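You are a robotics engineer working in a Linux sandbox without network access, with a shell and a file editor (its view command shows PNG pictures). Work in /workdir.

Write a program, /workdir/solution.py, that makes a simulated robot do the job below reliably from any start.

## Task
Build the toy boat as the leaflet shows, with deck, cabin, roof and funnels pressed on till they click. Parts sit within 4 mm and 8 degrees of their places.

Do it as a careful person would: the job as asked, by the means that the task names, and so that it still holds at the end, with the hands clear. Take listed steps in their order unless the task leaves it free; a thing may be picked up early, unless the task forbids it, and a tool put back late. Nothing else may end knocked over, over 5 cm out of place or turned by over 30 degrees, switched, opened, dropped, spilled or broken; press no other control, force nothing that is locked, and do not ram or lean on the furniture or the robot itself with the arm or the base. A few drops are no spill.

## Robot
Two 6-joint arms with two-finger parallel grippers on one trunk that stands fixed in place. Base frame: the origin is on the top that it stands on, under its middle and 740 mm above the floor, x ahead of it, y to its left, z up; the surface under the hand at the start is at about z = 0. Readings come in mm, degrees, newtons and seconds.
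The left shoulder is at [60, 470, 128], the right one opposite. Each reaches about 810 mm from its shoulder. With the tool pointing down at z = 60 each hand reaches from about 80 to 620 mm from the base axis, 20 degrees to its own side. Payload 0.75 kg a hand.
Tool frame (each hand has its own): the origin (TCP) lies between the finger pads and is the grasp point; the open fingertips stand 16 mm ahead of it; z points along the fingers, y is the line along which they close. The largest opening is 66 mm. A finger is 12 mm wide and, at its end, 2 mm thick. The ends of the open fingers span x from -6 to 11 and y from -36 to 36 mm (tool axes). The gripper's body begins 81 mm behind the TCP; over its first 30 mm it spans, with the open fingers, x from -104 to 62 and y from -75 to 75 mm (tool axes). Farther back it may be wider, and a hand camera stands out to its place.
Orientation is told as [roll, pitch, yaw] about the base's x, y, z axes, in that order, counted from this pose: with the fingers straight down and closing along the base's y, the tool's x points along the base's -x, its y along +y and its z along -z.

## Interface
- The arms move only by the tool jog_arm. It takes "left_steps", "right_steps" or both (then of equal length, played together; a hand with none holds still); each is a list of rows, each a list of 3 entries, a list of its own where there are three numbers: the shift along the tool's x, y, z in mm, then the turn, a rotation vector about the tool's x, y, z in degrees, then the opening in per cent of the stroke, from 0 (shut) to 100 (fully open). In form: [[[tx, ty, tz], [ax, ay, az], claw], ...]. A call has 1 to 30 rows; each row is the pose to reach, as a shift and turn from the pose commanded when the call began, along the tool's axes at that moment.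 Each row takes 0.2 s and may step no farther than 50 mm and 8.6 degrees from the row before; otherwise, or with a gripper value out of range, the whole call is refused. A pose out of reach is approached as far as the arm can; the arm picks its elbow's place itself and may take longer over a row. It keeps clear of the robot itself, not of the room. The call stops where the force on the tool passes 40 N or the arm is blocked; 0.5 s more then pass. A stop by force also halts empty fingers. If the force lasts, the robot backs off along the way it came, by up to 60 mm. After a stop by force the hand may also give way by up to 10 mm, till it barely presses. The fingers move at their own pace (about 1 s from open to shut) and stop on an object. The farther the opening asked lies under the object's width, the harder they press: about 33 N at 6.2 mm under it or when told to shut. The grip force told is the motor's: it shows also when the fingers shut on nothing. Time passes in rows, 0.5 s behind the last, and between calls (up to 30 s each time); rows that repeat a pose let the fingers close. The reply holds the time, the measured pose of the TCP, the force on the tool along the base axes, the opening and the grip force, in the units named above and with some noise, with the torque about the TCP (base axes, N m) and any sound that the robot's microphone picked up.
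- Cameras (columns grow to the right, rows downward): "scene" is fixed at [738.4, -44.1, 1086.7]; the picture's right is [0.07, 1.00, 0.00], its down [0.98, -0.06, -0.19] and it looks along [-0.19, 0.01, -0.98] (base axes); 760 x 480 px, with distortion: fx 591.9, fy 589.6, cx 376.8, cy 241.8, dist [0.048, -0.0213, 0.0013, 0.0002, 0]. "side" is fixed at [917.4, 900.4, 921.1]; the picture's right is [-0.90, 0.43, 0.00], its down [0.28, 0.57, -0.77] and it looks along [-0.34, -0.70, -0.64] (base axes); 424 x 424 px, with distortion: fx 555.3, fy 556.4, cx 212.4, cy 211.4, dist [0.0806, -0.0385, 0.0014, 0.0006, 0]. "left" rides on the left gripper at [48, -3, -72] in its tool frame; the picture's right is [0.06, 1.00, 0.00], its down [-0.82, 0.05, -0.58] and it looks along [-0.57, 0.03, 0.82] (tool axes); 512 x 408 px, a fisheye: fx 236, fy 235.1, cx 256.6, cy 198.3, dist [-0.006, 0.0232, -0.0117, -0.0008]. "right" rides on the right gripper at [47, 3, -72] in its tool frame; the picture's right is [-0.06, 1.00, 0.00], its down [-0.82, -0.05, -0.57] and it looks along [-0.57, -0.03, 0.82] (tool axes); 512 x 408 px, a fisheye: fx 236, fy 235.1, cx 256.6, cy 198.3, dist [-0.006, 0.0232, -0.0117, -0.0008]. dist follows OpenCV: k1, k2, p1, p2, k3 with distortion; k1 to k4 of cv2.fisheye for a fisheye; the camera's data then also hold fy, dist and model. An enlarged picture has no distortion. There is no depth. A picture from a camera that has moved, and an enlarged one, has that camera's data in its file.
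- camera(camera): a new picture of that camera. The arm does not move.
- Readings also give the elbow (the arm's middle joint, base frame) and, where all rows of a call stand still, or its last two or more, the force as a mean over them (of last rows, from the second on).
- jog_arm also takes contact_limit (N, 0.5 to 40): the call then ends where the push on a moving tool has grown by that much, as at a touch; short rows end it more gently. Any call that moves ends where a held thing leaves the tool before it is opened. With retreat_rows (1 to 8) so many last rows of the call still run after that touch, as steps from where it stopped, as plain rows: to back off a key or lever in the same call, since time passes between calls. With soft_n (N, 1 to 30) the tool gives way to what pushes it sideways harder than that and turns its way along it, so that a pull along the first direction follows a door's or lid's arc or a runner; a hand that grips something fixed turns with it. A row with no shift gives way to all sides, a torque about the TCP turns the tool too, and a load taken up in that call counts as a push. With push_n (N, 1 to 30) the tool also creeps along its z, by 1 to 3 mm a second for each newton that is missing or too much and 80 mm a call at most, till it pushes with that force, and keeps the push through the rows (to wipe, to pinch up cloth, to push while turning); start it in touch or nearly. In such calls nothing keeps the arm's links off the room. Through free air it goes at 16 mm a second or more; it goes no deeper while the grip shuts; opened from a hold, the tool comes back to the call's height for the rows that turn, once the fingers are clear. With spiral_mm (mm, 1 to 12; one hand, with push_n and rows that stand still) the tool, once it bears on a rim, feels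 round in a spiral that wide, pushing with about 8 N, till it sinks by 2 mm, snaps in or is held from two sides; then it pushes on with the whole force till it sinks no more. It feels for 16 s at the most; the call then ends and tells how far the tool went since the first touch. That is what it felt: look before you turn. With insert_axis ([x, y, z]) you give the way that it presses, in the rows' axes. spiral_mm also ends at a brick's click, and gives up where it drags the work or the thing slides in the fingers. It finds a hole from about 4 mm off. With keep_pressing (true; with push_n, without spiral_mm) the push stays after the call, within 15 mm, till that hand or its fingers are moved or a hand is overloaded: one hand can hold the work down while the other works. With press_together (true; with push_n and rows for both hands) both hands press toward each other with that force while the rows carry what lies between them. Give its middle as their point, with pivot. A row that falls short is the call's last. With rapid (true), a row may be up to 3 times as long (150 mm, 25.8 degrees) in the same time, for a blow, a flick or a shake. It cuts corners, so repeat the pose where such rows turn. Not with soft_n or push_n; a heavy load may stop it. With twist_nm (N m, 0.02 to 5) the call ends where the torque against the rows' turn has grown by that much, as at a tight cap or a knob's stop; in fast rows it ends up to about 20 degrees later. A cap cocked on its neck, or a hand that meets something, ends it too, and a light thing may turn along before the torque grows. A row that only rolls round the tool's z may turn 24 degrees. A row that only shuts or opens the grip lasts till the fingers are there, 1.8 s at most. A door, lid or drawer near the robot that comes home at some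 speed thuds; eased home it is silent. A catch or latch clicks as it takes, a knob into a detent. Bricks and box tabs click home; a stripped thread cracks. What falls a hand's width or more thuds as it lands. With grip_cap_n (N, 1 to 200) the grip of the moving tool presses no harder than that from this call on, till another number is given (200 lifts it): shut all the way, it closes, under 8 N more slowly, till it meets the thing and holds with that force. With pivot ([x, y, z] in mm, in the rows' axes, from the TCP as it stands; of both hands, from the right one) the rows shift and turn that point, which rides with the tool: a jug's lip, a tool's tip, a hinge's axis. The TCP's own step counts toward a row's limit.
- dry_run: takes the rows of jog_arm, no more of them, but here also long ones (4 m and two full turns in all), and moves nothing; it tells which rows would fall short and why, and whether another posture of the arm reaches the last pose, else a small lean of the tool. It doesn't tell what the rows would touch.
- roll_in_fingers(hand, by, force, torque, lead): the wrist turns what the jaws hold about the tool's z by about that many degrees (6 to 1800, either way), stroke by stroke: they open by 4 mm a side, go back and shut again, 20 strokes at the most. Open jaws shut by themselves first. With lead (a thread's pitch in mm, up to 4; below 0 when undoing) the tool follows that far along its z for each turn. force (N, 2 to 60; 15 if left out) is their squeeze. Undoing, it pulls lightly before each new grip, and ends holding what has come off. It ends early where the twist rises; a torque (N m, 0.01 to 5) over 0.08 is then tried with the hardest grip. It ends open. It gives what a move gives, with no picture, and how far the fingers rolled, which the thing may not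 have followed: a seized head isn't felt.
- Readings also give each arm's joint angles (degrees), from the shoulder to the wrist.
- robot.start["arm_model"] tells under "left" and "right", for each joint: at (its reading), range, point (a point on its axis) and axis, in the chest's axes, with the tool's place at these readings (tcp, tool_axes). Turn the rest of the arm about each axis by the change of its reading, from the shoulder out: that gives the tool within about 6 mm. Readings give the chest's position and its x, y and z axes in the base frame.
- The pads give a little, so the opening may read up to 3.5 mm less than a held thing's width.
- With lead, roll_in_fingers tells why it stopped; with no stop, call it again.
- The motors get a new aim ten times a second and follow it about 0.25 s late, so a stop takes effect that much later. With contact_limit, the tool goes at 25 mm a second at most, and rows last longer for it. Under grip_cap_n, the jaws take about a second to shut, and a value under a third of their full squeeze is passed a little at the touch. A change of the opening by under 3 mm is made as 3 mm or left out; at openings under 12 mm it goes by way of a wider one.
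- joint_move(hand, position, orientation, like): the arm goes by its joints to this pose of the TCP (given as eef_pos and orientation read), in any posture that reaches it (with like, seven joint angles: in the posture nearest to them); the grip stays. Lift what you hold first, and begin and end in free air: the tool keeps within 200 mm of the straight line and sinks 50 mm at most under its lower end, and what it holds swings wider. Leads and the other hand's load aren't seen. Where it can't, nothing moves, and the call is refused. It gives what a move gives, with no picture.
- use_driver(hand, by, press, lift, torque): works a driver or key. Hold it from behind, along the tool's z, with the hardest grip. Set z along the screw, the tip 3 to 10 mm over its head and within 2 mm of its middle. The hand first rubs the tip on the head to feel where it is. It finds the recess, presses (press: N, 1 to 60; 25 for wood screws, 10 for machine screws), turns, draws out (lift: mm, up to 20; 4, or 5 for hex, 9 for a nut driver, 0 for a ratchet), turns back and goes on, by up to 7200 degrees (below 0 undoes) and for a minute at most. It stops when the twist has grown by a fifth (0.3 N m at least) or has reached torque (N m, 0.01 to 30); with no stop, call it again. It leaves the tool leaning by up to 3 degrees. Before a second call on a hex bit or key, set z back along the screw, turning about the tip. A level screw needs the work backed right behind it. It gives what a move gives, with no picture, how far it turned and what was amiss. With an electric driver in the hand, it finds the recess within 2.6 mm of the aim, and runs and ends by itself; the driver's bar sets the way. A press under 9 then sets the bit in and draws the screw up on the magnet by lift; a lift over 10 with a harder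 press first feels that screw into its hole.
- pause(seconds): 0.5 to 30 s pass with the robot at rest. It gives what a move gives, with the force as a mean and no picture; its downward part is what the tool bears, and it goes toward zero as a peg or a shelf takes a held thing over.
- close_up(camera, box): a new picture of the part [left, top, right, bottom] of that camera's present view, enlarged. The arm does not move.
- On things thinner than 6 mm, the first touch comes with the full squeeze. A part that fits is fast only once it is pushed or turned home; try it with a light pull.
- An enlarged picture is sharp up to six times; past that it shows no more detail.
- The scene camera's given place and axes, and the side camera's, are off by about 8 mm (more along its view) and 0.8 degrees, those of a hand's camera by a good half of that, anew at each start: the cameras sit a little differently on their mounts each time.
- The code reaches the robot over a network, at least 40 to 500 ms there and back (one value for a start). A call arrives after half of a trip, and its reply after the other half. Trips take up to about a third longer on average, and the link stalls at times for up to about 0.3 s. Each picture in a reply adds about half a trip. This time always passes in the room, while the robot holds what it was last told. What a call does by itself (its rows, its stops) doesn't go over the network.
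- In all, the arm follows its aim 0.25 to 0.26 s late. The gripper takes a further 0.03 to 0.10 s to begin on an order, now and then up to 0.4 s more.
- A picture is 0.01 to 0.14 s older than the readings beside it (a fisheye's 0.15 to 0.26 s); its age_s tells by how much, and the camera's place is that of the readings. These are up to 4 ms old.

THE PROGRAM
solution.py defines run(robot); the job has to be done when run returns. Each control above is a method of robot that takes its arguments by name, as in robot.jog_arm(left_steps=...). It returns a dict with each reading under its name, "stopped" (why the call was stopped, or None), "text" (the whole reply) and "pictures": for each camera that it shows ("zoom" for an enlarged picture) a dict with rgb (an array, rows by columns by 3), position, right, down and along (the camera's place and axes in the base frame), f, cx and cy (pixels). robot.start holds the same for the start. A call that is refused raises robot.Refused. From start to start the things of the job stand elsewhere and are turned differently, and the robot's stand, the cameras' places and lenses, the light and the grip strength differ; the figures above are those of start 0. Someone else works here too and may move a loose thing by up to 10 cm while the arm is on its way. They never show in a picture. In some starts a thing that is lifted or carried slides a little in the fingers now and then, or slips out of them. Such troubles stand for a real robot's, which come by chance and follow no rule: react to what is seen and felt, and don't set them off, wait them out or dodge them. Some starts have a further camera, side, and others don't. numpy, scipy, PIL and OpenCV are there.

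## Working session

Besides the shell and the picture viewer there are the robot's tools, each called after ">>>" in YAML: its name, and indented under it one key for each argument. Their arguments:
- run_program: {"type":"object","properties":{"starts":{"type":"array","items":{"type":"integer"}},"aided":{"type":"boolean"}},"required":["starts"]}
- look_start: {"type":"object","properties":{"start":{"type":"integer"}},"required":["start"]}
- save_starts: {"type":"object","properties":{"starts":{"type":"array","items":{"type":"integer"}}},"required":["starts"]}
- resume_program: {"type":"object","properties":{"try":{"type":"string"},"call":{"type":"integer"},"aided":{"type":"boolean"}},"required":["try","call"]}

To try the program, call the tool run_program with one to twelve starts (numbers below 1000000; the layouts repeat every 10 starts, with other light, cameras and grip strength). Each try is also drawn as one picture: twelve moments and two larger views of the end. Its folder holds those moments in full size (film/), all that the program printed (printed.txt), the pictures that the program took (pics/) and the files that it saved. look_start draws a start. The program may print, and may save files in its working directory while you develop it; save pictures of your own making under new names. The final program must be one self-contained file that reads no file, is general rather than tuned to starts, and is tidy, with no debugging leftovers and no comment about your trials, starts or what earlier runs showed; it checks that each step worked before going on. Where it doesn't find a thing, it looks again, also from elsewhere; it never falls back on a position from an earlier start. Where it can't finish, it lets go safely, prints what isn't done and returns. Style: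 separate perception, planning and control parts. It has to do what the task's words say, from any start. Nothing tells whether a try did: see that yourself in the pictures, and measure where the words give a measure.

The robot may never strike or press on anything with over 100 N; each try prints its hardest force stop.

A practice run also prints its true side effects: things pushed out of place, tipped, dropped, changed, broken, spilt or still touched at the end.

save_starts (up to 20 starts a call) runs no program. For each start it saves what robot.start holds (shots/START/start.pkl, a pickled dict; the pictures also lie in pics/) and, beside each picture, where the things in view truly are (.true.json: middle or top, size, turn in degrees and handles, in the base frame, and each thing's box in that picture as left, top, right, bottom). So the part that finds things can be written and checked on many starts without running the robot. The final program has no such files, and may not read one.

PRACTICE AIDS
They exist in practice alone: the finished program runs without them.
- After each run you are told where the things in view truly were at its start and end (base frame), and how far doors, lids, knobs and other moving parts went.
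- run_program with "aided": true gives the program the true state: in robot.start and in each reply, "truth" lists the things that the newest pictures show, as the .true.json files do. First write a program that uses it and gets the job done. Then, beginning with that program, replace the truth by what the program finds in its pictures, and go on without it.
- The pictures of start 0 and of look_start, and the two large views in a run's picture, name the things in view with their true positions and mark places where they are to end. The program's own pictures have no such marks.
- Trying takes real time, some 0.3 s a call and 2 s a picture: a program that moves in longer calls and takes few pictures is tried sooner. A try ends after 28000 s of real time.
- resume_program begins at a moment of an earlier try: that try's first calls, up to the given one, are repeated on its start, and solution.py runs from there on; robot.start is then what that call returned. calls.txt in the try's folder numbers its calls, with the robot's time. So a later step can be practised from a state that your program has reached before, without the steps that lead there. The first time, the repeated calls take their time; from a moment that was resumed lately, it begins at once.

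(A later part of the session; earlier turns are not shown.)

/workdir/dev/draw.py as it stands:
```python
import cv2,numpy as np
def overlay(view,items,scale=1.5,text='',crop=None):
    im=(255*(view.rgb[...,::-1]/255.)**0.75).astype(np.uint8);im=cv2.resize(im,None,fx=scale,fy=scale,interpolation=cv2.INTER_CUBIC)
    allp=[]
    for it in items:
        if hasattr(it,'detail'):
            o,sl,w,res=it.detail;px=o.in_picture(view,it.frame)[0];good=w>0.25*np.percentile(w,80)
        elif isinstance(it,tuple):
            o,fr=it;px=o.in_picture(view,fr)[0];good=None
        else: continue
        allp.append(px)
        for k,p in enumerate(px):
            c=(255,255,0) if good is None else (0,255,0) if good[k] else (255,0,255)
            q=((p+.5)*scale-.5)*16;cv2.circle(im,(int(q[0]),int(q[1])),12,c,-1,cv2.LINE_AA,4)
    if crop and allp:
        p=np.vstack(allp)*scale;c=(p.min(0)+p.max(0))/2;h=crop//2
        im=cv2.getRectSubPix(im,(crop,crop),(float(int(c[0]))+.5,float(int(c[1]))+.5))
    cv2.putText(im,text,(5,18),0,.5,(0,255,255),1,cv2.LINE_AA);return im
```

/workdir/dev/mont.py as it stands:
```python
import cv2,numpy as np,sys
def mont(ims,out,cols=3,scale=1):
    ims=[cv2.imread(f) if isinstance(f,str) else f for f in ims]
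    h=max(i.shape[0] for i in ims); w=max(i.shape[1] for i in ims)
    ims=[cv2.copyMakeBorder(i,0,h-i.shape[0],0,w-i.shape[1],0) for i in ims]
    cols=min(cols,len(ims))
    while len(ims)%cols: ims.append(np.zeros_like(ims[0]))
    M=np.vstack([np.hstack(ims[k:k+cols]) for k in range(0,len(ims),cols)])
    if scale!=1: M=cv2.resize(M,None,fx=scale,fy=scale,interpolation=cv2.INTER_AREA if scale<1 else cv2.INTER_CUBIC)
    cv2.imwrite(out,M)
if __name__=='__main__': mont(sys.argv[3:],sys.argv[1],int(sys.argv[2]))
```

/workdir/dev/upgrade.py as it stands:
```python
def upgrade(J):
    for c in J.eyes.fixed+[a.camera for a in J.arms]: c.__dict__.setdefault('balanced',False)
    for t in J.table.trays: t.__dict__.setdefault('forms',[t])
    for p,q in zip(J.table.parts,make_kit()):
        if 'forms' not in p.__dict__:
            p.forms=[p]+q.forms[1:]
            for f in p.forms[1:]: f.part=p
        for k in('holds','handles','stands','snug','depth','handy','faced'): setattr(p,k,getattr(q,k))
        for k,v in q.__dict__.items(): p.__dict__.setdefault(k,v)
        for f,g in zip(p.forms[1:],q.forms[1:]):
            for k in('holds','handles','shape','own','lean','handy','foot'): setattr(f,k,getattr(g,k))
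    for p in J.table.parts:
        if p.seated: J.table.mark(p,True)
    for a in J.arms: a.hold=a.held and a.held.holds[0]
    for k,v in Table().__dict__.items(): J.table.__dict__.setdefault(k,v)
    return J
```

```bash
cd /workdir && cat src/90_job.py src/52_kit.py
```

```text
# ======================================================================================
# The job: what to do next, and what to do when a step fails
# ======================================================================================

BERTH = upright((400, -30, 0), 125 * DEG)
TRIES_A_STEP, MOST_MOVES = 9, 90


class Job:
    """Builds the boat at a berth where both arms reach it."""

    def __init__(self, robot):
        self.world, self.table = World(), Table()
        self.arms = [Arm(robot, side, self.world) for side in ("right", "left")]
        self.eyes = Eyes(robot, self.world, self.arms, self.table)
        self.hands = Hands(self.world, self.table, self.eyes)
        self.mishaps = (Trouble, robot.Refused)
        self.berthed, self.inspected, self.troubles = False, False, 0

    def attempt(self, *steps):
        """Do the steps until one fails.  Returns whether none did."""
        try:
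            for step in steps:
                step()
        except self.mishaps as trouble:
            print("Trouble:", trouble)
            self.troubles += 1
            return False
        return True

    def build(self):
        """Go through the leaflet's steps; after a trouble, take stock and go on from what is there."""
        any(self.attempt(self.start_up) for _ in range(3))
        fewest = len(self.table.waiting())
        for _ in range(MOST_MOVES):
            if self.inspected or self.troubles >= TRIES_A_STEP:
                break
            self.attempt(self.clear_hands, self.take_stock, self.advance)
            if len(self.table.waiting()) < fewest:
                fewest, self.troubles = len(self.table.waiting()), 0
        any(self.attempt(self.clear_hands, self.put_away, self.clear_hands) for _ in range(3))

    def start_up(self):
        for arm in self.arms:
            arm.engage()
            self.hands.park(arm)
            for opening in (50, 20):
                arm.grip(opening)
                self.eyes.find_fingers(arm)

    def holder(self):
        """The arm that holds a part, or None."""
        return next((arm for arm in self.arms if arm.held), None)

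    def clear_hands(self):
        """See what the hands still hold, and park them."""
        for arm in self.arms:
            part = arm.held
            if part and arm.width < min(arm.hold.width / 2, 2):
                self.world.attach(part, None)
                arm.held, part.known = None, False
            if arm.hand.pose[2, 3] < 150:
                arm.rise(20)
            self.hands.park(arm)

    def take_stock(self):
        """Check that each loose thing is where it was, and search for those that are not."""
        table, eyes = self.table, self.eyes
        things = [part for part in table.loose() if not any(arm.held in part.forms for arm in self.arms)]
        things.sort(key=lambda part: -np.prod(np.ptp(part.shape.cloud(), axis=0)[:2]))
        tiles = eyes.tiles(eyes.fixed[0])
        for form in known_forms(things):
            form.known = eyes.confirm(eyes.fixed[0], tiles, form)
        for camera in eyes.fixed:
            missing = [thing for thing in table.trays + things if not thing.found()]
            if missing and camera is not eyes.fixed[0]:
                tiles = eyes.tiles(camera)
            for thing in missing:
                eyes.seek(camera, tiles, thing)

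    def search(self, part):
        """Look for a part that the fixed cameras have missed: on its seat, then from nearby."""
        table, haunts = self.table, self.table.haunts(part)
        if part.home is not None and part.support and table.hull.known:
            last = part.pose
            part.known = any(self.eyes.on_seat(camera, part) for camera in self.eyes.fixed)
            if part.known and part.sits() and part.clicks == part.clicked:
                return table.mark(part, True)
            self.world.put(part, None, part.pose if part.known else last, spread(3, 3))
        if not part.known:
            part.searches += 1
            self.hands.look_round(self.arms, part, haunts[(part.searches - 1) % len(haunts)])
        if not part.found():
            raise Trouble(f"the {part.name} is not to be found")

    def inspect(self):
        """See that the parts that are not clicked on still sit on the boat."""
        for part in [part for part in self.table.hull.riders if not part.clicked]:
            seen = [self.eyes.on_seat(camera, part) for camera in self.eyes.fixed]
            if False in seen and True not in seen:
                part.known = False
                self.world.attach(part, None)
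                self.table.mark(part, False)
                raise Trouble(f"the {part.name} has left its seat")
        self.inspected = True

    def advance(self):
        """Make the next move that brings the boat on."""
        hull, waiting, holder = self.table.hull, self.table.waiting(), self.holder()
        if holder and not (self.berthed and hull.known and holder.hold in waiting[0].holds and self.troubles % 3):
            return self.put_away()
        for part in [hull] + waiting[:1]:
            if not part.found():
                return self.search(part)
        if not waiting:
            return self.inspect()
        for form in known_forms(waiting):
            if form not in waiting and (form.part.stands or self.berthed and form.part is waiting[0]):
                return self.stand_up(form)
        if self.berthed:
            return self.fit(waiting[0])
        awkward = [part for part in waiting if part.known and not self.leg_to_berth(part, part.pose)]
        if any(self.relay(part) for part in awkward) or waiting[0] in awkward and self.make_room(waiting[0]):
            return
        if (np.abs(twist_between(BERTH, hull.pose)[[0, 1, 5]]) > (12, 12, 6 * DEG)).any():
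            if any(self.in_berth(part, part.pose) for part in awkward):
                raise Trouble("the berth cannot be cleared")
            self.move(hull, BERTH, self.arms)
        self.berthed = True

    def at_berth(self, part):
        """The things that stand about when it is this part's turn at the berth."""
        parts = self.table.parts
        boat = parts[:parts.index(part)]
        return [(thing, frame) for thing, frame in self.table.standing(part) if thing not in boat] + [
            (thing, BERTH @ thing.seat) for thing in boat]

    def in_berth(self, part, frame):
        """Whether a part at that pose lies where the boat is to stand."""
        boat = [(thing, BERTH @ thing.seat) for thing in (self.table.hull, self.table.named("axle"))]
        return room_round(carry(frame, part.cloud()[::5]), boat).min() < 6

    def leg_to_berth(self, part, start):
        """The way to take a part from there to its seat at the berth; None also if it would lie in the berth."""
        if not self.in_berth(part, start):
            return plan_leg(self.arms, part, part.holds, start, [BERTH @ part.seat], self.at_berth(part), np.inf)

    def relay(self, part, clear_of=()):
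        """Bring a part to a spot from which it can go to its seat, or else a step nearer to one.

        Returns whether it could be moved.
        """
        now, later, seat = self.table.standing(part) + list(clear_of), self.at_berth(part), BERTH @ part.seat
        for taker in self.arms if part.stands else ():
            if not plan_leg([taker], part, part.holds, seat, [seat], later, np.inf):
                continue
            for spot in free_spots(part, [taker], now + later):
                if self.leg_to_berth(part, spot) and self.move(part, spot, self.arms):
                    return True
            giver, middles = [arm for arm in self.arms if arm is not taker], []
            for spot in free_spots(part, [taker] + giver, now):
                if plan_leg([taker], part, part.holds, spot, [spot], now, np.inf):
                    middles.append(spot)
                    if self.move(part, spot, giver):
                        return True
            for spot in free_spots(part, giver, now):
                if plan_leg(giver, part, part.holds + part.handles, spot, middles[:3], now, np.inf) and self.move(part, spot, giver):
                    return True
        return False

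    def make_room(self, part):
        """Take away the nearest neighbour of a part.  Returns whether there was one that could be moved."""
        distances = {other: np.linalg.norm(other.pose[:2, 3] - part.pose[:2, 3])
                     for other in self.table.waiting() if other.known and other is not part}
        zone = [(part, shift(*step) @ part.pose) for step in 60 * AROUND]
        return any(distances[other] < 90 and self.relay(other, zone) for other in sorted(distances, key=distances.get))

    def stand_up(self, fallen):
        """Turn a fallen part upright in the hand: onto a free spot or, if it cannot stand, onto its seat."""
        part, others = fallen.part, self.table.standing(fallen)
        if part.stands:
            spots = [spot for arm in self.arms for spot in itertools.islice(free_spots(fallen, [arm], others), 0, 9, 3)]
            goals = [goal for spot in spots for goal in fallen.on_end(spot)]
        else:
            goals = [part.target() @ upright((0, 0, 0), heading) @ inverse(fallen.own) for heading in ANY_WAY]
        leg = self.leg(self.arms, fallen, fallen.holds, goals)
        if leg and part.stands:
            self.convey(fallen, *leg)
        elif leg:
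            arm, stance, _ = leg
            self.hands.take(arm, fallen, stance)
            arm.hold = self.hands.tip(arm).holds[0]
            self.fit(part)
        elif not (self.lay_out(fallen, goals) or self.make_room(fallen)):
            raise Trouble(f"no arm can stand the {part.name} up")

    def lay_out(self, fallen, goals):
        """Lay a fallen part where an arm can take it to one of the goals.  Returns whether it could be moved."""
        others = self.table.standing(fallen)
        for arms in [[arm] for arm in self.arms] + [self.arms]:
            for spot in free_spots(fallen, arms, others):
                leg = self.leg(self.arms, fallen, fallen.holds + fallen.handles, [spot])
                if leg and plan_leg(arms, fallen, fallen.holds, spot, goals, others, np.inf):
                    self.convey(fallen, *leg)
                    return True
        return False

    def leg(self, arms, part, holds, goals):
        """The way to take a part to one of these goals; after troubles, with less room."""
        legs = (plan_leg(arms, part, holds, part.pose, goals, self.table.standing(part), leeway=leeway)
                for leeway in ((0, 3) if self.troubles > 1 else (0,)))
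        return next(filter(None, legs), None)

    def move(self, part, goal, arms):
        """Move a part to a pose on the table.  Returns False if none of the arms can."""
        leg = self.leg(arms, part, part.holds + part.handles, [goal])
        if leg:
            self.convey(part, *leg)
        return bool(leg)

    def convey(self, part, arm, stance, goal):
        """Take a part and set it down at a goal."""
        self.hands.take(arm, part, stance)
        put = plan_put(arm, goal, self.table.standing(part))
        if put is None:
            raise Trouble(f"the {part.name} cannot be put down as it is held")
        self.hands.set_down(arm, goal @ put[0], put[1])

    def put_away(self):
        """Put down what a hand still holds: where it came from if there is room, else on a free spot."""
        arm = self.holder()
        if arm:
            part, others = arm.held, self.table.standing(arm.held)
            vacant = not any(thing.covers(part.home[:3, 3]) for thing, _ in others if thing not in self.table.trays)
            lying = [spot @ form.own for form in part.forms[1:] if not part.stands for spot in free_spots(form, [arm], others)]
            for spot in itertools.chain([part.home] * vacant, lying, free_spots(part, [arm], others)):
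                put = plan_put(arm, spot, others)
                if put:
                    return self.hands.set_down(arm, spot @ put[0], put[1])
            raise Trouble(f"there is no place for the {part.name}")

    def fit(self, part):
        """Take a part, unless it is held already, and put it on its seat."""
        others = self.table.standing(part)
        if not self.holder():
            leg = self.leg(self.arms, part, part.holds, [part.target()])
            if leg is None:
                self.berthed = False
                raise Trouble(f"no arm can take the {part.name} to the boat where it stands")
            self.hands.take(leg[0], part, leg[1])
        arm = self.holder()
        put = plan_put(arm, part.target(), others)
        if put is None:
            raise Trouble(f"the {part.name} cannot be put on as it is held")
        part.seat = part.seat @ put[0]
        self.hands.seat(arm, put[1])


def run(robot):
    job = Job(robot)
    job.build()
    waiting = [part.name for part in job.table.waiting()]
    print("Not on the boat: " + ", ".join(waiting) if waiting else "The boat is built.")


# ======================================================================================
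# The kit, as the leaflet shows it
# ======================================================================================

DECK_Z, ROOF_Z, FUNNEL_Z = 36.6, 79.5, 89.8
WORK_AREA, MIDDLE_AREA = np.array([322, 700, -500, 350]), np.array([340, 690, -190, 60])
ANY_WAY = np.arange(24) * 15 * DEG
CROSSWISE, LENGTHWISE = ANY_WAY[::12], ANY_WAY[6::12]


class Thing(Body):
    """A body with a shape.

    period: the turn after which it looks the same, 0 if it is round
    forms: itself, and what it becomes when it falls over; one of them at the most is known
    """

    def __init__(self, name, shape, period):
        super().__init__(name)
        self.shape, self.period, self.known, self.riders, self.searches = shape, period, False, [], 0
        self.foot, self.forms = self.lowest(np.eye(4)), [self]

    def lowest(self, frame):
        return carry(frame, self.shape.skin)[..., 2].min()

    def found(self):
        return any(form.known for form in self.forms)

    def cloud(self):
        """Points on it and on what is fitted to it."""
        return np.vstack([self.shape.cloud()] + [carry(part.seat, part.shape.cloud()) for part in self.riders])

    def rests(self):
        """Its poses on a floor at the origin, a few degrees apart."""
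        return [upright((0, 0, -self.foot), heading) for heading in ANY_WAY[ANY_WAY < max(self.period - 1e-6, 1e-6)]]

    def covers(self, places):
        """Which places lie within its outline as seen from above."""
        ring = cv2.convexHull(carry(self.pose, self.shape.cloud())[:, :2].astype(np.float32))[:, 0]
        outward = (np.roll(ring, -1, axis=0) - ring)[:, ::-1] * (1, -1)
        return (np.asarray(places)[..., :2] @ outward.T <= (ring * outward).sum(1)).all(-1)


def known_forms(things):
    return [form for thing in things for form in thing.forms if form.known]


class Hold:
    """A point of a part to be between the fingertips, the part's width there, and the hand's headings."""

    def __init__(self, pinch, width, headings=CROSSWISE):
        self.pinch, self.width, self.headings = np.array(pinch, float), width, headings

    def fills(self, opening):
        """Whether fingers that have shut to this opening can be holding the part."""
        return max(0.5, self.width - 6) < opening < self.width + 2.5


class Part(Thing):
    """A part, its seat in the hull's frame, and how it is held and put on.

    holds: those by which it is put on; handles: further ones that serve to move it about
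    depth: how far it sinks from the first touch to its seat; clicks: whether it is pressed on
    turns: the turns about its upright axis with which it may sit on its seat
    handy: the headings, from an arm's bearing, with which that arm takes it easily
    snug: whether its seat has no chamfer to guide it; stands: whether it can be left on the table
    faced: whether it is round but for a face
    """

    def __init__(self, name, shape, support, seat, period, hold, depth, clicks=False):
        super().__init__(name, shape, period)
        self.support, self.seat, self.holds, self.handles = support, shift(seat[0], 0, seat[1]), [hold], []
        self.turns = np.arange(0, 2 * np.pi - 1e-6, period) if period else ANY_WAY
        self.depth, self.clicks, self.handy = depth, clicks, [0.0] * bool(period)
        self.snug, self.stands, self.faced = False, True, False
        self.seated, self.clicked, self.home = False, False, None

    def target(self):
        """Where its seat is now."""
        return self.support.pose @ inverse(self.support.seat) @ self.seat

    def miss(self):
        """How far it is from its seat, as a twist."""
        return twist_between(self.target(), self.pose)

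    def entered(self):
        """Whether it is lower than it could be if it stood on its seat's rim."""
        return self.miss()[2] < self.depth - 1.8

    def tipped(self):
        """The form that it takes when it is tipped over, and that form's pose in its frame."""
        return self.forms[-1], inverse(self.forms[-1].own)

    def sits(self):
        """Whether its middle is well within the task's limits of its place."""
        middle = shift(0, 0, (self.foot + self.shape.cloud()[:, 2].max()) / 2)
        miss = twist_between(self.target() @ middle, self.pose @ middle)
        return np.linalg.norm(miss[:3]) < 3.2 and np.linalg.norm(miss[3:]) < 6.5 * DEG


class Fallen(Part):
    """A part that has fallen over.  It is held at its origin, and turned upright about y, with x to the top.

    own: the standing part's pose in its frame; lean: a lean from which the part will right itself
    One that cannot stand goes straight to its seat, so it is held with the camera toward its top.
    """

    def __init__(self, part, shape, period, width, own, lean):
        super().__init__("fallen " + part.name, shape, None, (0, 0), period, Hold((0, 0, 0), width), part.depth)
        self.part, self.own, self.lean, self.handy = part, own, lean, [120 * DEG, -120 * DEG]
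        foot, top = shape.skin[..., 0].min(), shape.skin[..., 0].max()
        self.handles = [Hold(((foot + top) / 2, 0, 0), top - foot, LENGTHWISE)] * bool(top - foot < 50)
        if not part.stands:
            self.handles, self.holds = self.holds, [Hold((0, 0, 0), width, np.array([np.pi]))]

    def on_end(self, spot):
        """Its poses, in various headings, as it stands with that lean on a spot where it could lie."""
        frame = pose(turn(EY * (self.lean - np.pi / 2)))
        frame = raised(frame, self.foot - self.lowest(frame))
        return [upright(spot[:3, 3], heading) @ frame for heading in ANY_WAY[::2]]

    def tipped(self):
        """The standing part, and its pose in this frame; if either end may be the top, the upper one is."""
        frames = [upright((0, 0, 0), angle) @ self.own for angle in self.turns]
        return self.part, max(frames, key=lambda frame: (self.pose @ frame)[2, 2])


def fallen_peg(part):
    hold = part.holds[0]
    own = pose(turn(EY * np.pi / 2)) @ shift(*-hold.pinch)
    return Fallen(part, Shape().add(part.shape, own), 2 * np.pi, hold.width, own, 15 * DEG)


def fallen_weight(weight, width, height, spin):
    shape = Shape().add(ballast_shape(22, width, height), shift(0, 0, -height / 2))
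    return Fallen(weight, shape, np.pi, width, pose(turn(EY * np.pi / 2)) @ upright((0, 0, -11), spin), 20 * DEG)


def make_kit():
    """The hull, and then the other parts in the order of the leaflet's steps."""
    half, whole, top = np.pi, 2 * np.pi, DECK_Z + DECK_TOP
    hull = Part("hull", hull_shape(), None, (0, 0), whole, Hold((0, 33, 33), 4), 0)
    hull.holds.append(Hold((0, -33, 33), 4))
    hull.handles = [Hold((-102.6, 0, 33), 4.5, LENGTHWISE)] + [Hold((-62, y, 33), 4) for y in (33, -33)]
    weights = [Part(name, ballast_shape(30, 16, 22), hull, (x, FLOOR_Z), half, Hold((0, 0, 15), 16), 7)
               for name, x in zip(("aft weight", "fore weight"), POCKETS_X)]
    for weight in weights:
        weight.snug, weight.handles = True, [Hold((0, 0, 15), 30, LENGTHWISE)]
        weight.forms += [fallen_weight(weight, 30, 16, np.pi / 2), fallen_weight(weight, 16, 30, 0)]
    axle = Part("axle", axle_shape(), hull, (NOTCH_X, 29), half, Hold((0, 0, 0), 12), 14)
    axle.seat = axle.seat @ upright((0, 0, 0), np.pi / 2)
    deck = Part("deck", deck_shape(), hull, (0, DECK_Z), whole, Hold((-10, 0, 16.5), 29.5), 4, True)
    cabin = Part("cabin", cabin_shape(), deck, (CABIN_X, top), half, Hold((0, 0, 21), 40), 13, True)
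    roof = Part("roof", roof_shape(), cabin, (CABIN_X, ROOF_Z), half, Hold((0, 0, 6), 50), 4.5, True)
    roof.handles = [Hold((x, 0, 17.5), 9.8, ANY_WAY) for x in (-PEG_X, PEG_X)]
    funnels = [Part(name, funnel_shape(), roof, (CABIN_X + x, FUNNEL_Z), 0, Hold((0, 0, 20), 21, ANY_WAY), 11.5, True)
               for name, x in (("aft funnel", -PEG_X), ("fore funnel", PEG_X))]
    buoys = [Part(name, buoy_shape(paint), deck, (POST_X, top + z), 0, Hold((0, 0, 5.5), 32.5, ANY_WAY), 27 - z)
             for name, paint, z in (("orange buoy", ORANGE, 0), ("white buoy", WHITE, 10))]
    captain = Part("captain", captain_shape(), deck, (CUP_X, top), 0, Hold((0, 0, 17), 17.7, ANY_WAY), 8.5)
    mast = Part("mast", mast_shape(), deck, (SOCKET_X, top), 0, Hold((0, 0, 55), 18.6, ANY_WAY), 15.5)
    captain.turns, captain.handy, captain.faced, mast.stands = np.zeros(1), [np.pi], True, False
    for part in funnels + [captain, mast]:
        part.forms.append(fallen_peg(part))
    return [hull, *weights, axle, deck, cabin, roof, *funnels, *buoys, captain, mast]


class Table:
    """The trays and the parts."""

    def __init__(self):
        tray = tray_shape()
        tray.points = tray.cloud()[tray.cloud()[:, 2] > TRAY_RIM - 1]
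        self.trays, self.parts = [Thing("tray", tray, np.pi) for _ in range(2)], make_kit()
        self.hull, self.deck = self.parts[0], self.named("deck")

    def named(self, name):
        return next(part for part in self.parts if part.name == name)

    def loose(self):
        """The hull and the parts that are not on it yet."""
        return [part for part in self.parts if not part.seated]

    def waiting(self):
        """The parts that are still to go on, in their order."""
        return self.loose()[1:]

    def mark(self, part, seated):
        """Note whether a part is on the boat, which is held by the topmost part that can bear it."""
        hull, part.seated = self.hull, seated
        hull.riders = [rider for rider in self.parts if rider.seated]
        if seated and part.clicks and part.period:
            hull.holds, hull.handles = [Hold(carry(part.seat, hold.pinch), hold.width) for hold in part.holds], []

    def standing(self, apart=None):
        """The things whose places are known, but for one, with their poses."""
        return [(form, form.pose) for form in known_forms(self.trays + self.loose()) if form is not apart]

    def ground(self, places):
        """The height of what a loose part would lie on at these places."""
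        height = np.zeros(np.shape(places)[:-1])
        for thing, level in [(tray, TRAY_FLOOR) for tray in self.trays] + [(self.hull, FLOOR_Z)]:
            if thing.known:
                height[thing.covers(places)] = DECK_Z + DECK_TOP if thing is self.hull and self.deck.seated else level
        return height

    def rivals(self, thing):
        """The known things that leave no room for this one where they are."""
        floors = [self.hull] + [self.deck] * self.deck.seated
        rivals = self.trays if thing in self.trays else [part for part in self.parts if part not in floors]
        return [rival for rival in known_forms(rivals) if not rival.rides_on(thing)]

    def haunts(self, thing):
        """Where to search for a thing: where it last was, on the trays and between them."""
        last = [thing.pose[:2, 3]] * (thing.slot is not None)
        return last + [tray.pose[:2, 3] for tray in self.trays if tray.known] + [WORK_AREA.reshape(2, 2).mean(1)]

    def square_heading(self, place):
        """The heading of a round part that stands as it was packed: square to its tray, face outward."""
        trays = [tray for tray in self.trays if tray.known and tray.covers(place)]
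        return heading_of(trays[0].pose) % np.pi if trays else np.pi / 2
```

```bash
cd /workdir && ls runs/036_start62 | head -20; grep -n -i "captain" runs/036_start62/log.txt | tail -60 | cut -c1-260
```

```text
arm.jsonl
calls.txt
cp_120.pkl
cp_144.pkl
cp_178.pkl
cp_21.pkl
cp_233.pkl
cp_270.pkl
cp_305.pkl
cp_342.pkl
cp_374.pkl
cp_412.pkl
cp_443.pkl
cp_45.pkl
cp_480.pkl
cp_513.pkl
cp_545.pkl
cp_578.pkl
cp_69.pkl
cp_96.pkl
15:   found 21 scene captain m0.87 c0.69 [461.5 257.7   3.9] h87 lean1
358:-- take 513 captain [476.3 251.8   3.8] left t29 h-122 cost0 open31
359:     see 516 left captain m0.75 c0.35 s0.88 [ 4.   0.4 -0.9] [-0.2 -0.1  0. ]
360:     see 518 left captain m0.72 c0.31 s0.87 [ 0.  -0.  -0.2] [0.1 0.  0. ]
361:     see 520 left captain m0.63 c0.22 s0.86 [-0.3  0.2 -0.7] [0.2 0.3 0. ]
362:     see 520 left captain wide m0.63 c0.22 s0.86 [-0.4  0.2 -0.7] [0.2 0.4 0. ]
365:     see 527 left captain m0.78 c0.13 s0.72 [-1.3  1.4 -1.3] [ 0.6 -0.2 -0. ]
368:     see 529 left captain m0.70 c0.19 s0.73 [-0.1 -0.8  0.5] [-0.1  1.   0. ]
372:   529 hover captain [-0.3 -0.5 12.7] [0.2 0.7 0.2] F [ 0.9 -0.9  1.9] w 16.2
373:   530 dip captain [ 0.9 -0.6  6.9] [0.1 0.  0.2] F [-1.4  2.1  4.9] w 16.2
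374:   531 down captain [ 0.6 -0.6 -0.7] [-0.2 -0.2 -0.4] F [ 1.3 -0.6  4.3] w 16.2
375:   532 down captain [ 0.8 -0.6 -0.8] [0.  0.1 0.2] F [ 4.4 -6.3  3. ] w 16.2
376:     see 533 left captain m0.71 c0.11 s0.60 [-0.8  0.2 -0.1] [-0.2  0.6 -0. ]
379:   533 seen captain [-1.2  1.  -0.7] [-0.1  0.2  0.6] F [ 4.4 -6.3  3. ] w 16.2
382:     see 537 left captain m0.72 c0.28 s0.73 [ 0.2  0.2 -0.1] [0.8 0.8 0. ]
383:     see 538 left captain m0.68 c0.20 s0.73 [ 1.5 -0.1 -1.9] [-0.2 -0.4  0. ]
384:   538 after captain [ 1.8  0.  -2. ] [ 0.5  0.  44. ] F [-0.5  1.2 -3.3] w 31.3
387:     see 539 left captain m0.80 c0.35 s0.74 [-0.5  0.5 -0.3] [0.8 1.9 0. ]
388:     see 540 left captain m0.68 c0.18 s0.73 [ 1.3 -0.6 -0.3] [-0.3 -1.  -0. ]
389:   540 after captain [ 0.6 -0.  -0.5] [ 0.5  0.9 -0. ] F [-0.5  1.2 -3.3] w 31.3
440:     see 589 scene captain m0.15 c0.08 s0.69 [ 0.2 -2.3 -0.2] [-1.3 -2.5 -0. ]
441:     see 590 side captain m0.88 c0.33 s0.72 [0.6 0.3 0.2] [-0.9 -1.2  0. ]
```

```bash
cd /workdir && cat dev/pm.py; python dev/pm.py runs/036_start62 /tmp/a.jpg 4 516 518 520 527 529 533 538 540 2>&1 | tail -3; sed -n 350,360p runs/036_start62/log.txt | cut -c1-200; cat dev/tr.py; python dev/tr.py runs/036_start62 captain | tail -30
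```

```text
"""python dev/pm.py RUN OUT COLS call...: montage of the pictures taken at these calls"""
import sys,glob,os,cv2;sys.path.insert(0,'/workdir/dev')
from mont import mont
run='runs/'+sys.argv[1];calls=[int(l.split()[0]) for l in open(run+'/calls.txt') if l.split()[3] in('camera','close_up')]
fs=sorted(f for f in glob.glob(run+'/pics/*.png') if not os.path.basename(f).startswith('000'));fs.sort(key=lambda f:int(os.path.basename(f).split('_')[0]))
print(len(calls),len(fs));M=dict(zip(calls,fs));ims=[]
for c in map(int,sys.argv[4:]):
    im=cv2.imread(M[c]);im=cv2.resize(im,None,fx=400/max(im.shape),fy=400/max(im.shape),interpolation=cv2.INTER_AREA);cv2.putText(im,str(c),(4,16),0,.55,(0,255,255),2);ims.append(im)
mont(ims,sys.argv[2],int(sys.argv[3]))
    run='runs/'+sys.argv[1];calls=[int(l.split()[0]) for l in open(run+'/calls.txt') if l.split()[3] in('camera','close_up')]
                                                              ~~~~^^^^^^^^^^^^^^^^^^
FileNotFoundError: [Errno 2] No such file or directory: 'runs/runs/036_start62/calls.txt'
     see 504 right hull m0.70 c0.54 s0.11 [0.4 0.2 0.7] [-0.1 -0.6  0.1]
     see 504 right deck m0.83 c0.82 s0.33 [-0.3 -0.4 -0.6] [-0.4  0.3 -0.3]
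   504 seen white buoy [0.3 0.2 0.6] [ 0.  -1.4  0.1] F [2.9 2.8 7.6] w 31.7
     see 508 right hull m0.68 c0.48 s0.13 [-0.2 -0.3  0.9] [ 0.  -0.2 -0.2]
     see 508 right deck m0.81 c0.84 s0.36 [-0.2 -0.3 -0.6] [-0.1  0.6 -0.2]
     see 508 right white buoy m0.84 c0.18 s0.92 [-0.1  0.8  0.7] [ 0.8 -0.8 -0. ]
   508 after white buoy [-0.1  0.7  0.7] [ 0.7 -0.8  0. ] F [ 0.   0.8 -3. ] w 46.4
== checkpoint call 513 t 873.3 real 1153 cpu 89
-- take 513 captain [476.3 251.8   3.8] left t29 h-122 cost0 open31
     see 516 left captain m0.75 c0.35 s0.88 [ 4.   0.4 -0.9] [-0.2 -0.1  0. ]
     see 518 left captain m0.72 c0.31 s0.87 [ 0.  -0.  -0.2] [0.1 0.  0. ]
import json,sys,numpy as np
# changes of the true places through a run
run=sys.argv[1];pat=sys.argv[2] if len(sys.argv)>2 else '';seen=[]
for l in open(f'runs/{run}/truth.jsonl'):
    n,t,cam,T=json.loads(l)
    for x in T:
        if pat not in x['name']: continue
        key=(x['name'],tuple(x['centre']),x['tilt'])
        if not any(k[0]==key[0] and np.linalg.norm(np.subtract(k[1],key[1]))<(2.5 if pat else 12) for k in seen[-40:]):
            seen.append(key)
            if n>20: print(n,t,cam,x['name'],x['centre'],x['yaw'],x['tilt'])Traceback (most recent call last):
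  File "/workdir/dev/tr.py", line 4, in <module>
    for l in open(f'runs/{run}/truth.jsonl'):
             ~~~~^^^^^^^^^^^^^^^^^^^^^^^^^^^
FileNotFoundError: [Errno 2] No such file or directory: 'runs/runs/036_start62/truth.jsonl'
```

```bash
cd /workdir && python dev/pm.py 036_start62 /tmp/a.jpg 4 516 518 520 527 529 533 538 540 2>&1 | tail -3; python dev/tr.py 036_start62 captain | tail -30
```

```text
195 195
527 898.1 left toy captain [375.0, 3.0, 100.0] 170.0 1
529 901.2 left toy captain [376.0, 7.0, 79.0] 169.0 1
533 907.8 left toy captain [375.0, 8.0, 66.0] 169.0 2
```

View /tmp/a.jpg

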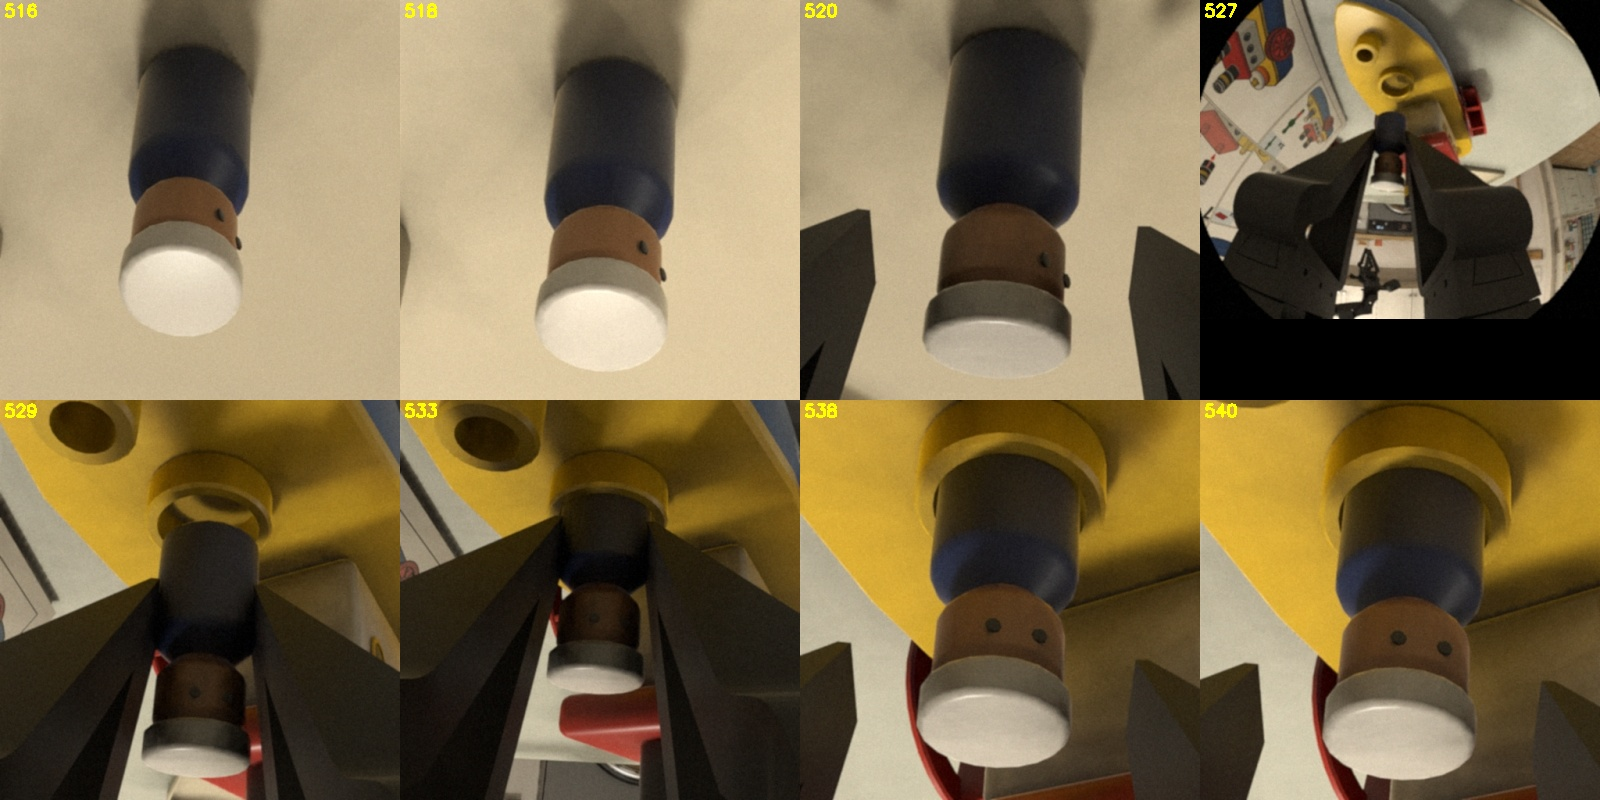

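```bash
cd /workdir && cat dev/harness.py; ls runs | tr '\n' ' '; head -c 600 runs/036_start62/sights.jsonl; grep -n "def captain_shape" -A12 src/30_models.tpl; grep -n '"cap' src/params.json
```

```text
# ---------------- development only ----------------
import pickle,io,sys,time,os,json,builtins
sys.path.insert(0,'/workdir/dev')
from draw import overlay
np.set_printoptions(suppress=True,precision=1,linewidth=200)
NAMES={'hull':'boat hull','aft weight':'ballast weight','fore weight':'ballast weight','axle':'paddle wheel axle','deck':'boat deck','cabin':'boat cabin','roof':'cabin roof','aft funnel':'boat funnel','fore funnel':'boat funnel','orange buoy':'orange lifebuoy','white buoy':'white lifebuoy','captain':'toy captain','mast':'boat mast'}
def log(*a):
    with open('log.txt','a') as f: builtins.print(*a,file=f)
def print(*a):
    log('##',SPY.n,*a);builtins.print(SPY.n,*[str(x)[:110] for x in a])
def truth_pose(t):
    c=np.array(t['centre'],float);c[2]=t['foot_top_z'][0] if 'axle' not in t['name'] else c[2]
    return upright(c,t['yaw']*DEG)
class Spy:
    def __init__(s,robot,n=0): s.r=robot;s.start=robot.start;s.Refused=robot.Refused;s.n=n;s.truth=[];s.t=0;s.known=[];s.last=None
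    def __getattr__(s,name):
        def call(**k):
            r=getattr(s.r,name)(**k);s.n+=1;s.t=r.get('time_s',s.t);s.last=r
            if 'truth' in r and r.get('pictures'):
                T=r['truth'];s.truth=T['things'] if isinstance(T,dict) else T
                with open('truth.jsonl','a') as f: f.write(json.dumps([s.n,s.t,k.get('camera'),[{q:t.get(q) for q in('name','centre','yaw','tilt','foot_top_z')} for t in s.truth if 'centre' in t]])+'\n')
            extra={k:v for k,v in r.items() if k in('sound','sounds','heard')}
            if r['stopped']: log(r['text'][:400])
            if r['stopped'] or extra: log('   !',s.n,name,r['stopped'],extra)
            return r
        return call
SPY=None
class P(pickle.Pickler):
    def persistent_id(s,o):
        if o is SPY: return 'robot'
        if isinstance(o,type) and globals().get(o.__name__) is o and o.__module__==__name__: return o.__name__
class U(pickle.Unpickler):
    def persistent_load(s,n): return SPY if n=='robot' else globals()[n]
def checkpoint(J):
    P(open('cp_%d.pkl'%SPY.n,'wb')).dump((SPY.n,J));log('== checkpoint call',SPY.n,'t',SPY.t,'real %.0f cpu %.0f'%(time.time()-T0,time.process_time()))
def restore(path):
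    SPY.n,J=U(open(path,'rb')).load();J.mishaps=(Trouble,SPY.Refused);exec(open('/workdir/dev/upgrade.py').read(),globals());return upgrade(J)
T0=time.time()
def wrap(cls,name):
    def deco(f):
        old=getattr(cls,name);setattr(cls,name,lambda self,*a,**k:f(old,self,*a,**k))
    return deco
def dump_view(v):
    if not hasattr(v,'tag'):
        v.tag='view_%04d_%d'%(SPY.n,len([f for f in os.listdir('.') if f.startswith('view_%04d'%SPY.n)]))
        cv2.imwrite(v.tag+'.jpg',v.rgb[...,::-1].astype(np.uint8),[cv2.IMWRITE_JPEG_QUALITY,97,cv2.IMWRITE_JPEG_SAMPLING_FACTOR,cv2.IMWRITE_JPEG_SAMPLING_FACTOR_444])
        with open('views.jsonl','a') as f: f.write(json.dumps(dict(tag=v.tag,focal=v.focal.tolist(),centre=v.centre.tolist(),model=v.model,dist=None if v.dist is None else v.dist.tolist(),cast=[float(c) for c in v.cast]))+'\n')
@wrap(Eyes,'sight')
def _(old,self,camera,view,body,slack=1.0):
    e=self.world.relative(body,camera)[0];s=old(self,camera,view,body,slack);d=twist_between(e,s.frame)
    if camera.arm or merit_of(s)<1.25:
        fr=inverse(camera.pose);dump_view(view)
        with open('sights.jsonl','a') as f: f.write(json.dumps(dict(n=SPY.n,view=view.tag,cam=camera.name,body=body.name,slack=slack,held=bool(camera.arm and camera.arm.held is body),riders=[p.name for p in body.riders],parts={p.name:(fr@p.pose).round(5).tolist() for q in self.table.parts for p in q.forms if p.known or p is body},hand=camera.arm and (fr@camera.arm.hand.pose).round(5).tolist(),width=camera.arm and camera.arm.width,doubt=self.world.relative(body,camera)[2].tolist(),frame=s.frame.round(5).tolist(),match=s.match,colour=s.colour,share=s.share,campose=camera.pose.round(5).tolist()))+'\n')
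        log('     see %d %s %s%s m%.2f c%.2f s%.2f'%(SPY.n,camera.name,body.name,' wide' if slack>3 else '',s.match,s.colour,s.share),d[:3],d[3:]/DEG)
        view.marks=getattr(view,'marks',[])+[s]
        cv2.imwrite('fit_%04d.jpg'%SPY.n,overlay(view,view.marks,1.25,'%d %s'%(SPY.n,body.name)))
    return s
@wrap(Eyes,'adopt')
def _(old,self,camera,thing,s,rest):
    old(self,camera,thing,s,rest);log('   found',SPY.n,camera.name,thing.name,'m%.2f c%.2f'%(s.match,s.colour),thing.pose[:3,3],'h%.0f lean%.0f'%(heading_of(thing.pose)/DEG,lean_of(thing.pose)/DEG))
def note(self,what,part,arm):
    m=part.miss();log('  ',SPY.n,what,part.name,m[:3],m[3:]/DEG,'F',arm.force,'w',arm.width)
Hands.note=note
@wrap(Hands,'take')
def _(old,self,arm,part,st):
    a=part.pose@st.grasp;log('-- take',SPY.n,part.name,part.pose[:3,3],arm.side,'t%d h%d cost%.0f open%d'%(np.arctan2(a[:3,2]@np.cross(a[:3,1],UP),-a[2,2])/DEG,np.arctan2(-a[0,1],a[1,1])/DEG,st.cost,st.opening));old(self,arm,part,st);log('   held',arm.width)
@wrap(Arm,'trim')
def _(old,self,tip,target,tol,*b):
    n,t=SPY.n,SPY.t;a=twist_between(self.hand.pose@tip,target);r=old(self,tip,target,tol,*b);m=twist_between(self.hand.pose@tip,target)
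    log('     trim',r,SPY.n-n,'calls %.0fs'%(SPY.t-t),a[:3],'->',m[:3],m[3:]/DEG,'sag',(self.sag/DEG).round(2).tolist());return r
@wrap(Arm,'send')
def _(old,self,commands,opening=None):
    before=self.linkage.joints;old(self,commands,opening);s=self.side
    with open('arm.jsonl','a') as f: f.write(json.dumps(dict(n=SPY.n,t=SPY.t,side=s,by=sys._getframe(2).f_code.co_name,rows=len(commands),before=before.tolist(),joints=self.linkage.joints.tolist(),lead=self.lead().tolist(),sag=self.sag.tolist(),force=self.force.tolist(),torque=list(SPY.last[s+'_torque']),held=self.held and self.held.name,adrift=self.adrift,grip=SPY.last[s+'_grip_force'],width=self.width))+'\n')
@wrap(Job,'advance')
def _(old,self):
    m,self.mishaps=self.mishaps,None;checkpoint(self);self.mishaps=m;old(self)
def begin(robot):
    global SPY;SPY=Spy(robot);return SPY
_run=run
def run(robot):
    _run(begin(robot));SPY.camera(camera='scene');print('t',SPY.t,'real %.0f cpu %.0f'%(time.time()-T0,time.process_time()))
002_start5 003_start5 004_start5 005_start4 005_start7 006_start0 007_start0 008_start0 009_start0 010_start0 011_start3 012_start3 013_start3 014_start3 015_start3 016_start3 017_start0 017_start1 017_start11 017_start16 017_start2 017_start3 017_start4 017_start5 017_start6 017_start7 017_start8 017_start9 018_start20 018_start21 018_start22 018_start24 019_start23 019_start25 019_start26 019_start27 019_start28 019_start29 019_start31 019_start32 020_start25 020_start28 021_start28 022_start28 023_start23 023_start26 023_start29 023_start31 024_start1 024_start11 024_start2 025_start28 026_start23 026_start27 026_start33 026_start34 026_start35 026_start36 026_start37 026_start38 027_start39 027_start40 027_start41 027_start42 027_start43 027_start44 027_start45 027_start46 028_start42 029_start42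 030_start39 030_start40 030_start41 030_start42 031_start43 031_start44 031_start45 031_start46 031_start47 031_start48 031_start49 031_start50 031_start51 031_start52 031_start53 031_start54 032_start46 032_start47 032_start50 032_start52 033_start55 033_start56 033_start57 034_start47 035_start50 036_start60 036_start61 036_start62 036_start63 036_start64 036_start65 036_start66 036_start67 036_start68 036_start69 {"n": 24, "view": "view_0024_0", "cam": "left", "body": "orange buoy", "slack": 1.0, "held": false, "riders": [], "parts": {"hull": [[0.96457, -0.26317, -0.0185, -316.77341], [-0.13853, -0.56492, 0.81343, 6.12871], [-0.22452, -0.78205, -0.58137, 221.11126], [0.0, 0.0, 0.0, 1.0]], "aft weight": [[0.41631, 0.90899, -0.02056, -412.77763], [0.52895, -0.22374, 0.81862, 122.10672], [0.73952, -0.35168, -0.57396, 382.24486], [0.0, 0.0, 0.0, 1.0]], "fore weight": [[0.41217, 0.91083, -0.02247, -457.27981], [0.52996, -0.21961, 0.8191, 132.46191], [0.74112, -0.34952, -0.57322, 398.69794], [0.0, 0.0, 0.0, 98:def captain_shape():
99-    shape = Shape().lathe([(<m_r=9>, 0, 1), (<m_r>, <m_z=20>, 0), (<m_rs=6>, <m_zs=24.5>, 0)], [PLAIN, NAVY, NAVY])
100-    shape.add(Shape().lathe([(<m_r>, <m_z> - 0.5, 0), (<m_r> - 0.1, <m_z>, None)], NAVY, crease=0))
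101-    shape.lathe([(<m_rh=7.4>, <m_zh=24>, <m_fh=4.5>), (<m_rh>, <m_zc=36.3>, None)], PLAIN)
102-    return shape.lathe([(<m_rc=8.3>, <m_zc>, 0.6), (<m_rc>, <m_top=41>, 0.6)], WHITE)
103-
104-
105-def mast_shape():
106-    shape = Shape().lathe([(<s_r=3.9>, 0, <s_f=1>), (<s_r>, <s_z0=48>, None)], GREEN)
107-    shape.lathe([(<s_rc=9.5>, <s_z0>, <s_fc=2>), (<s_rc>, <s_z1=63>, <s_fc>), (<s_r2=4>, <s_z1>, None), (<s_r2>, <s_z2=82>, 0)], GREEN)
108-    return shape.lathe([(<s_rk=6>, <s_z2>, <s_fk=2>), (<s_rk>, <s_top=93>, <s_fk>)], GREEN)
109-
110-
```

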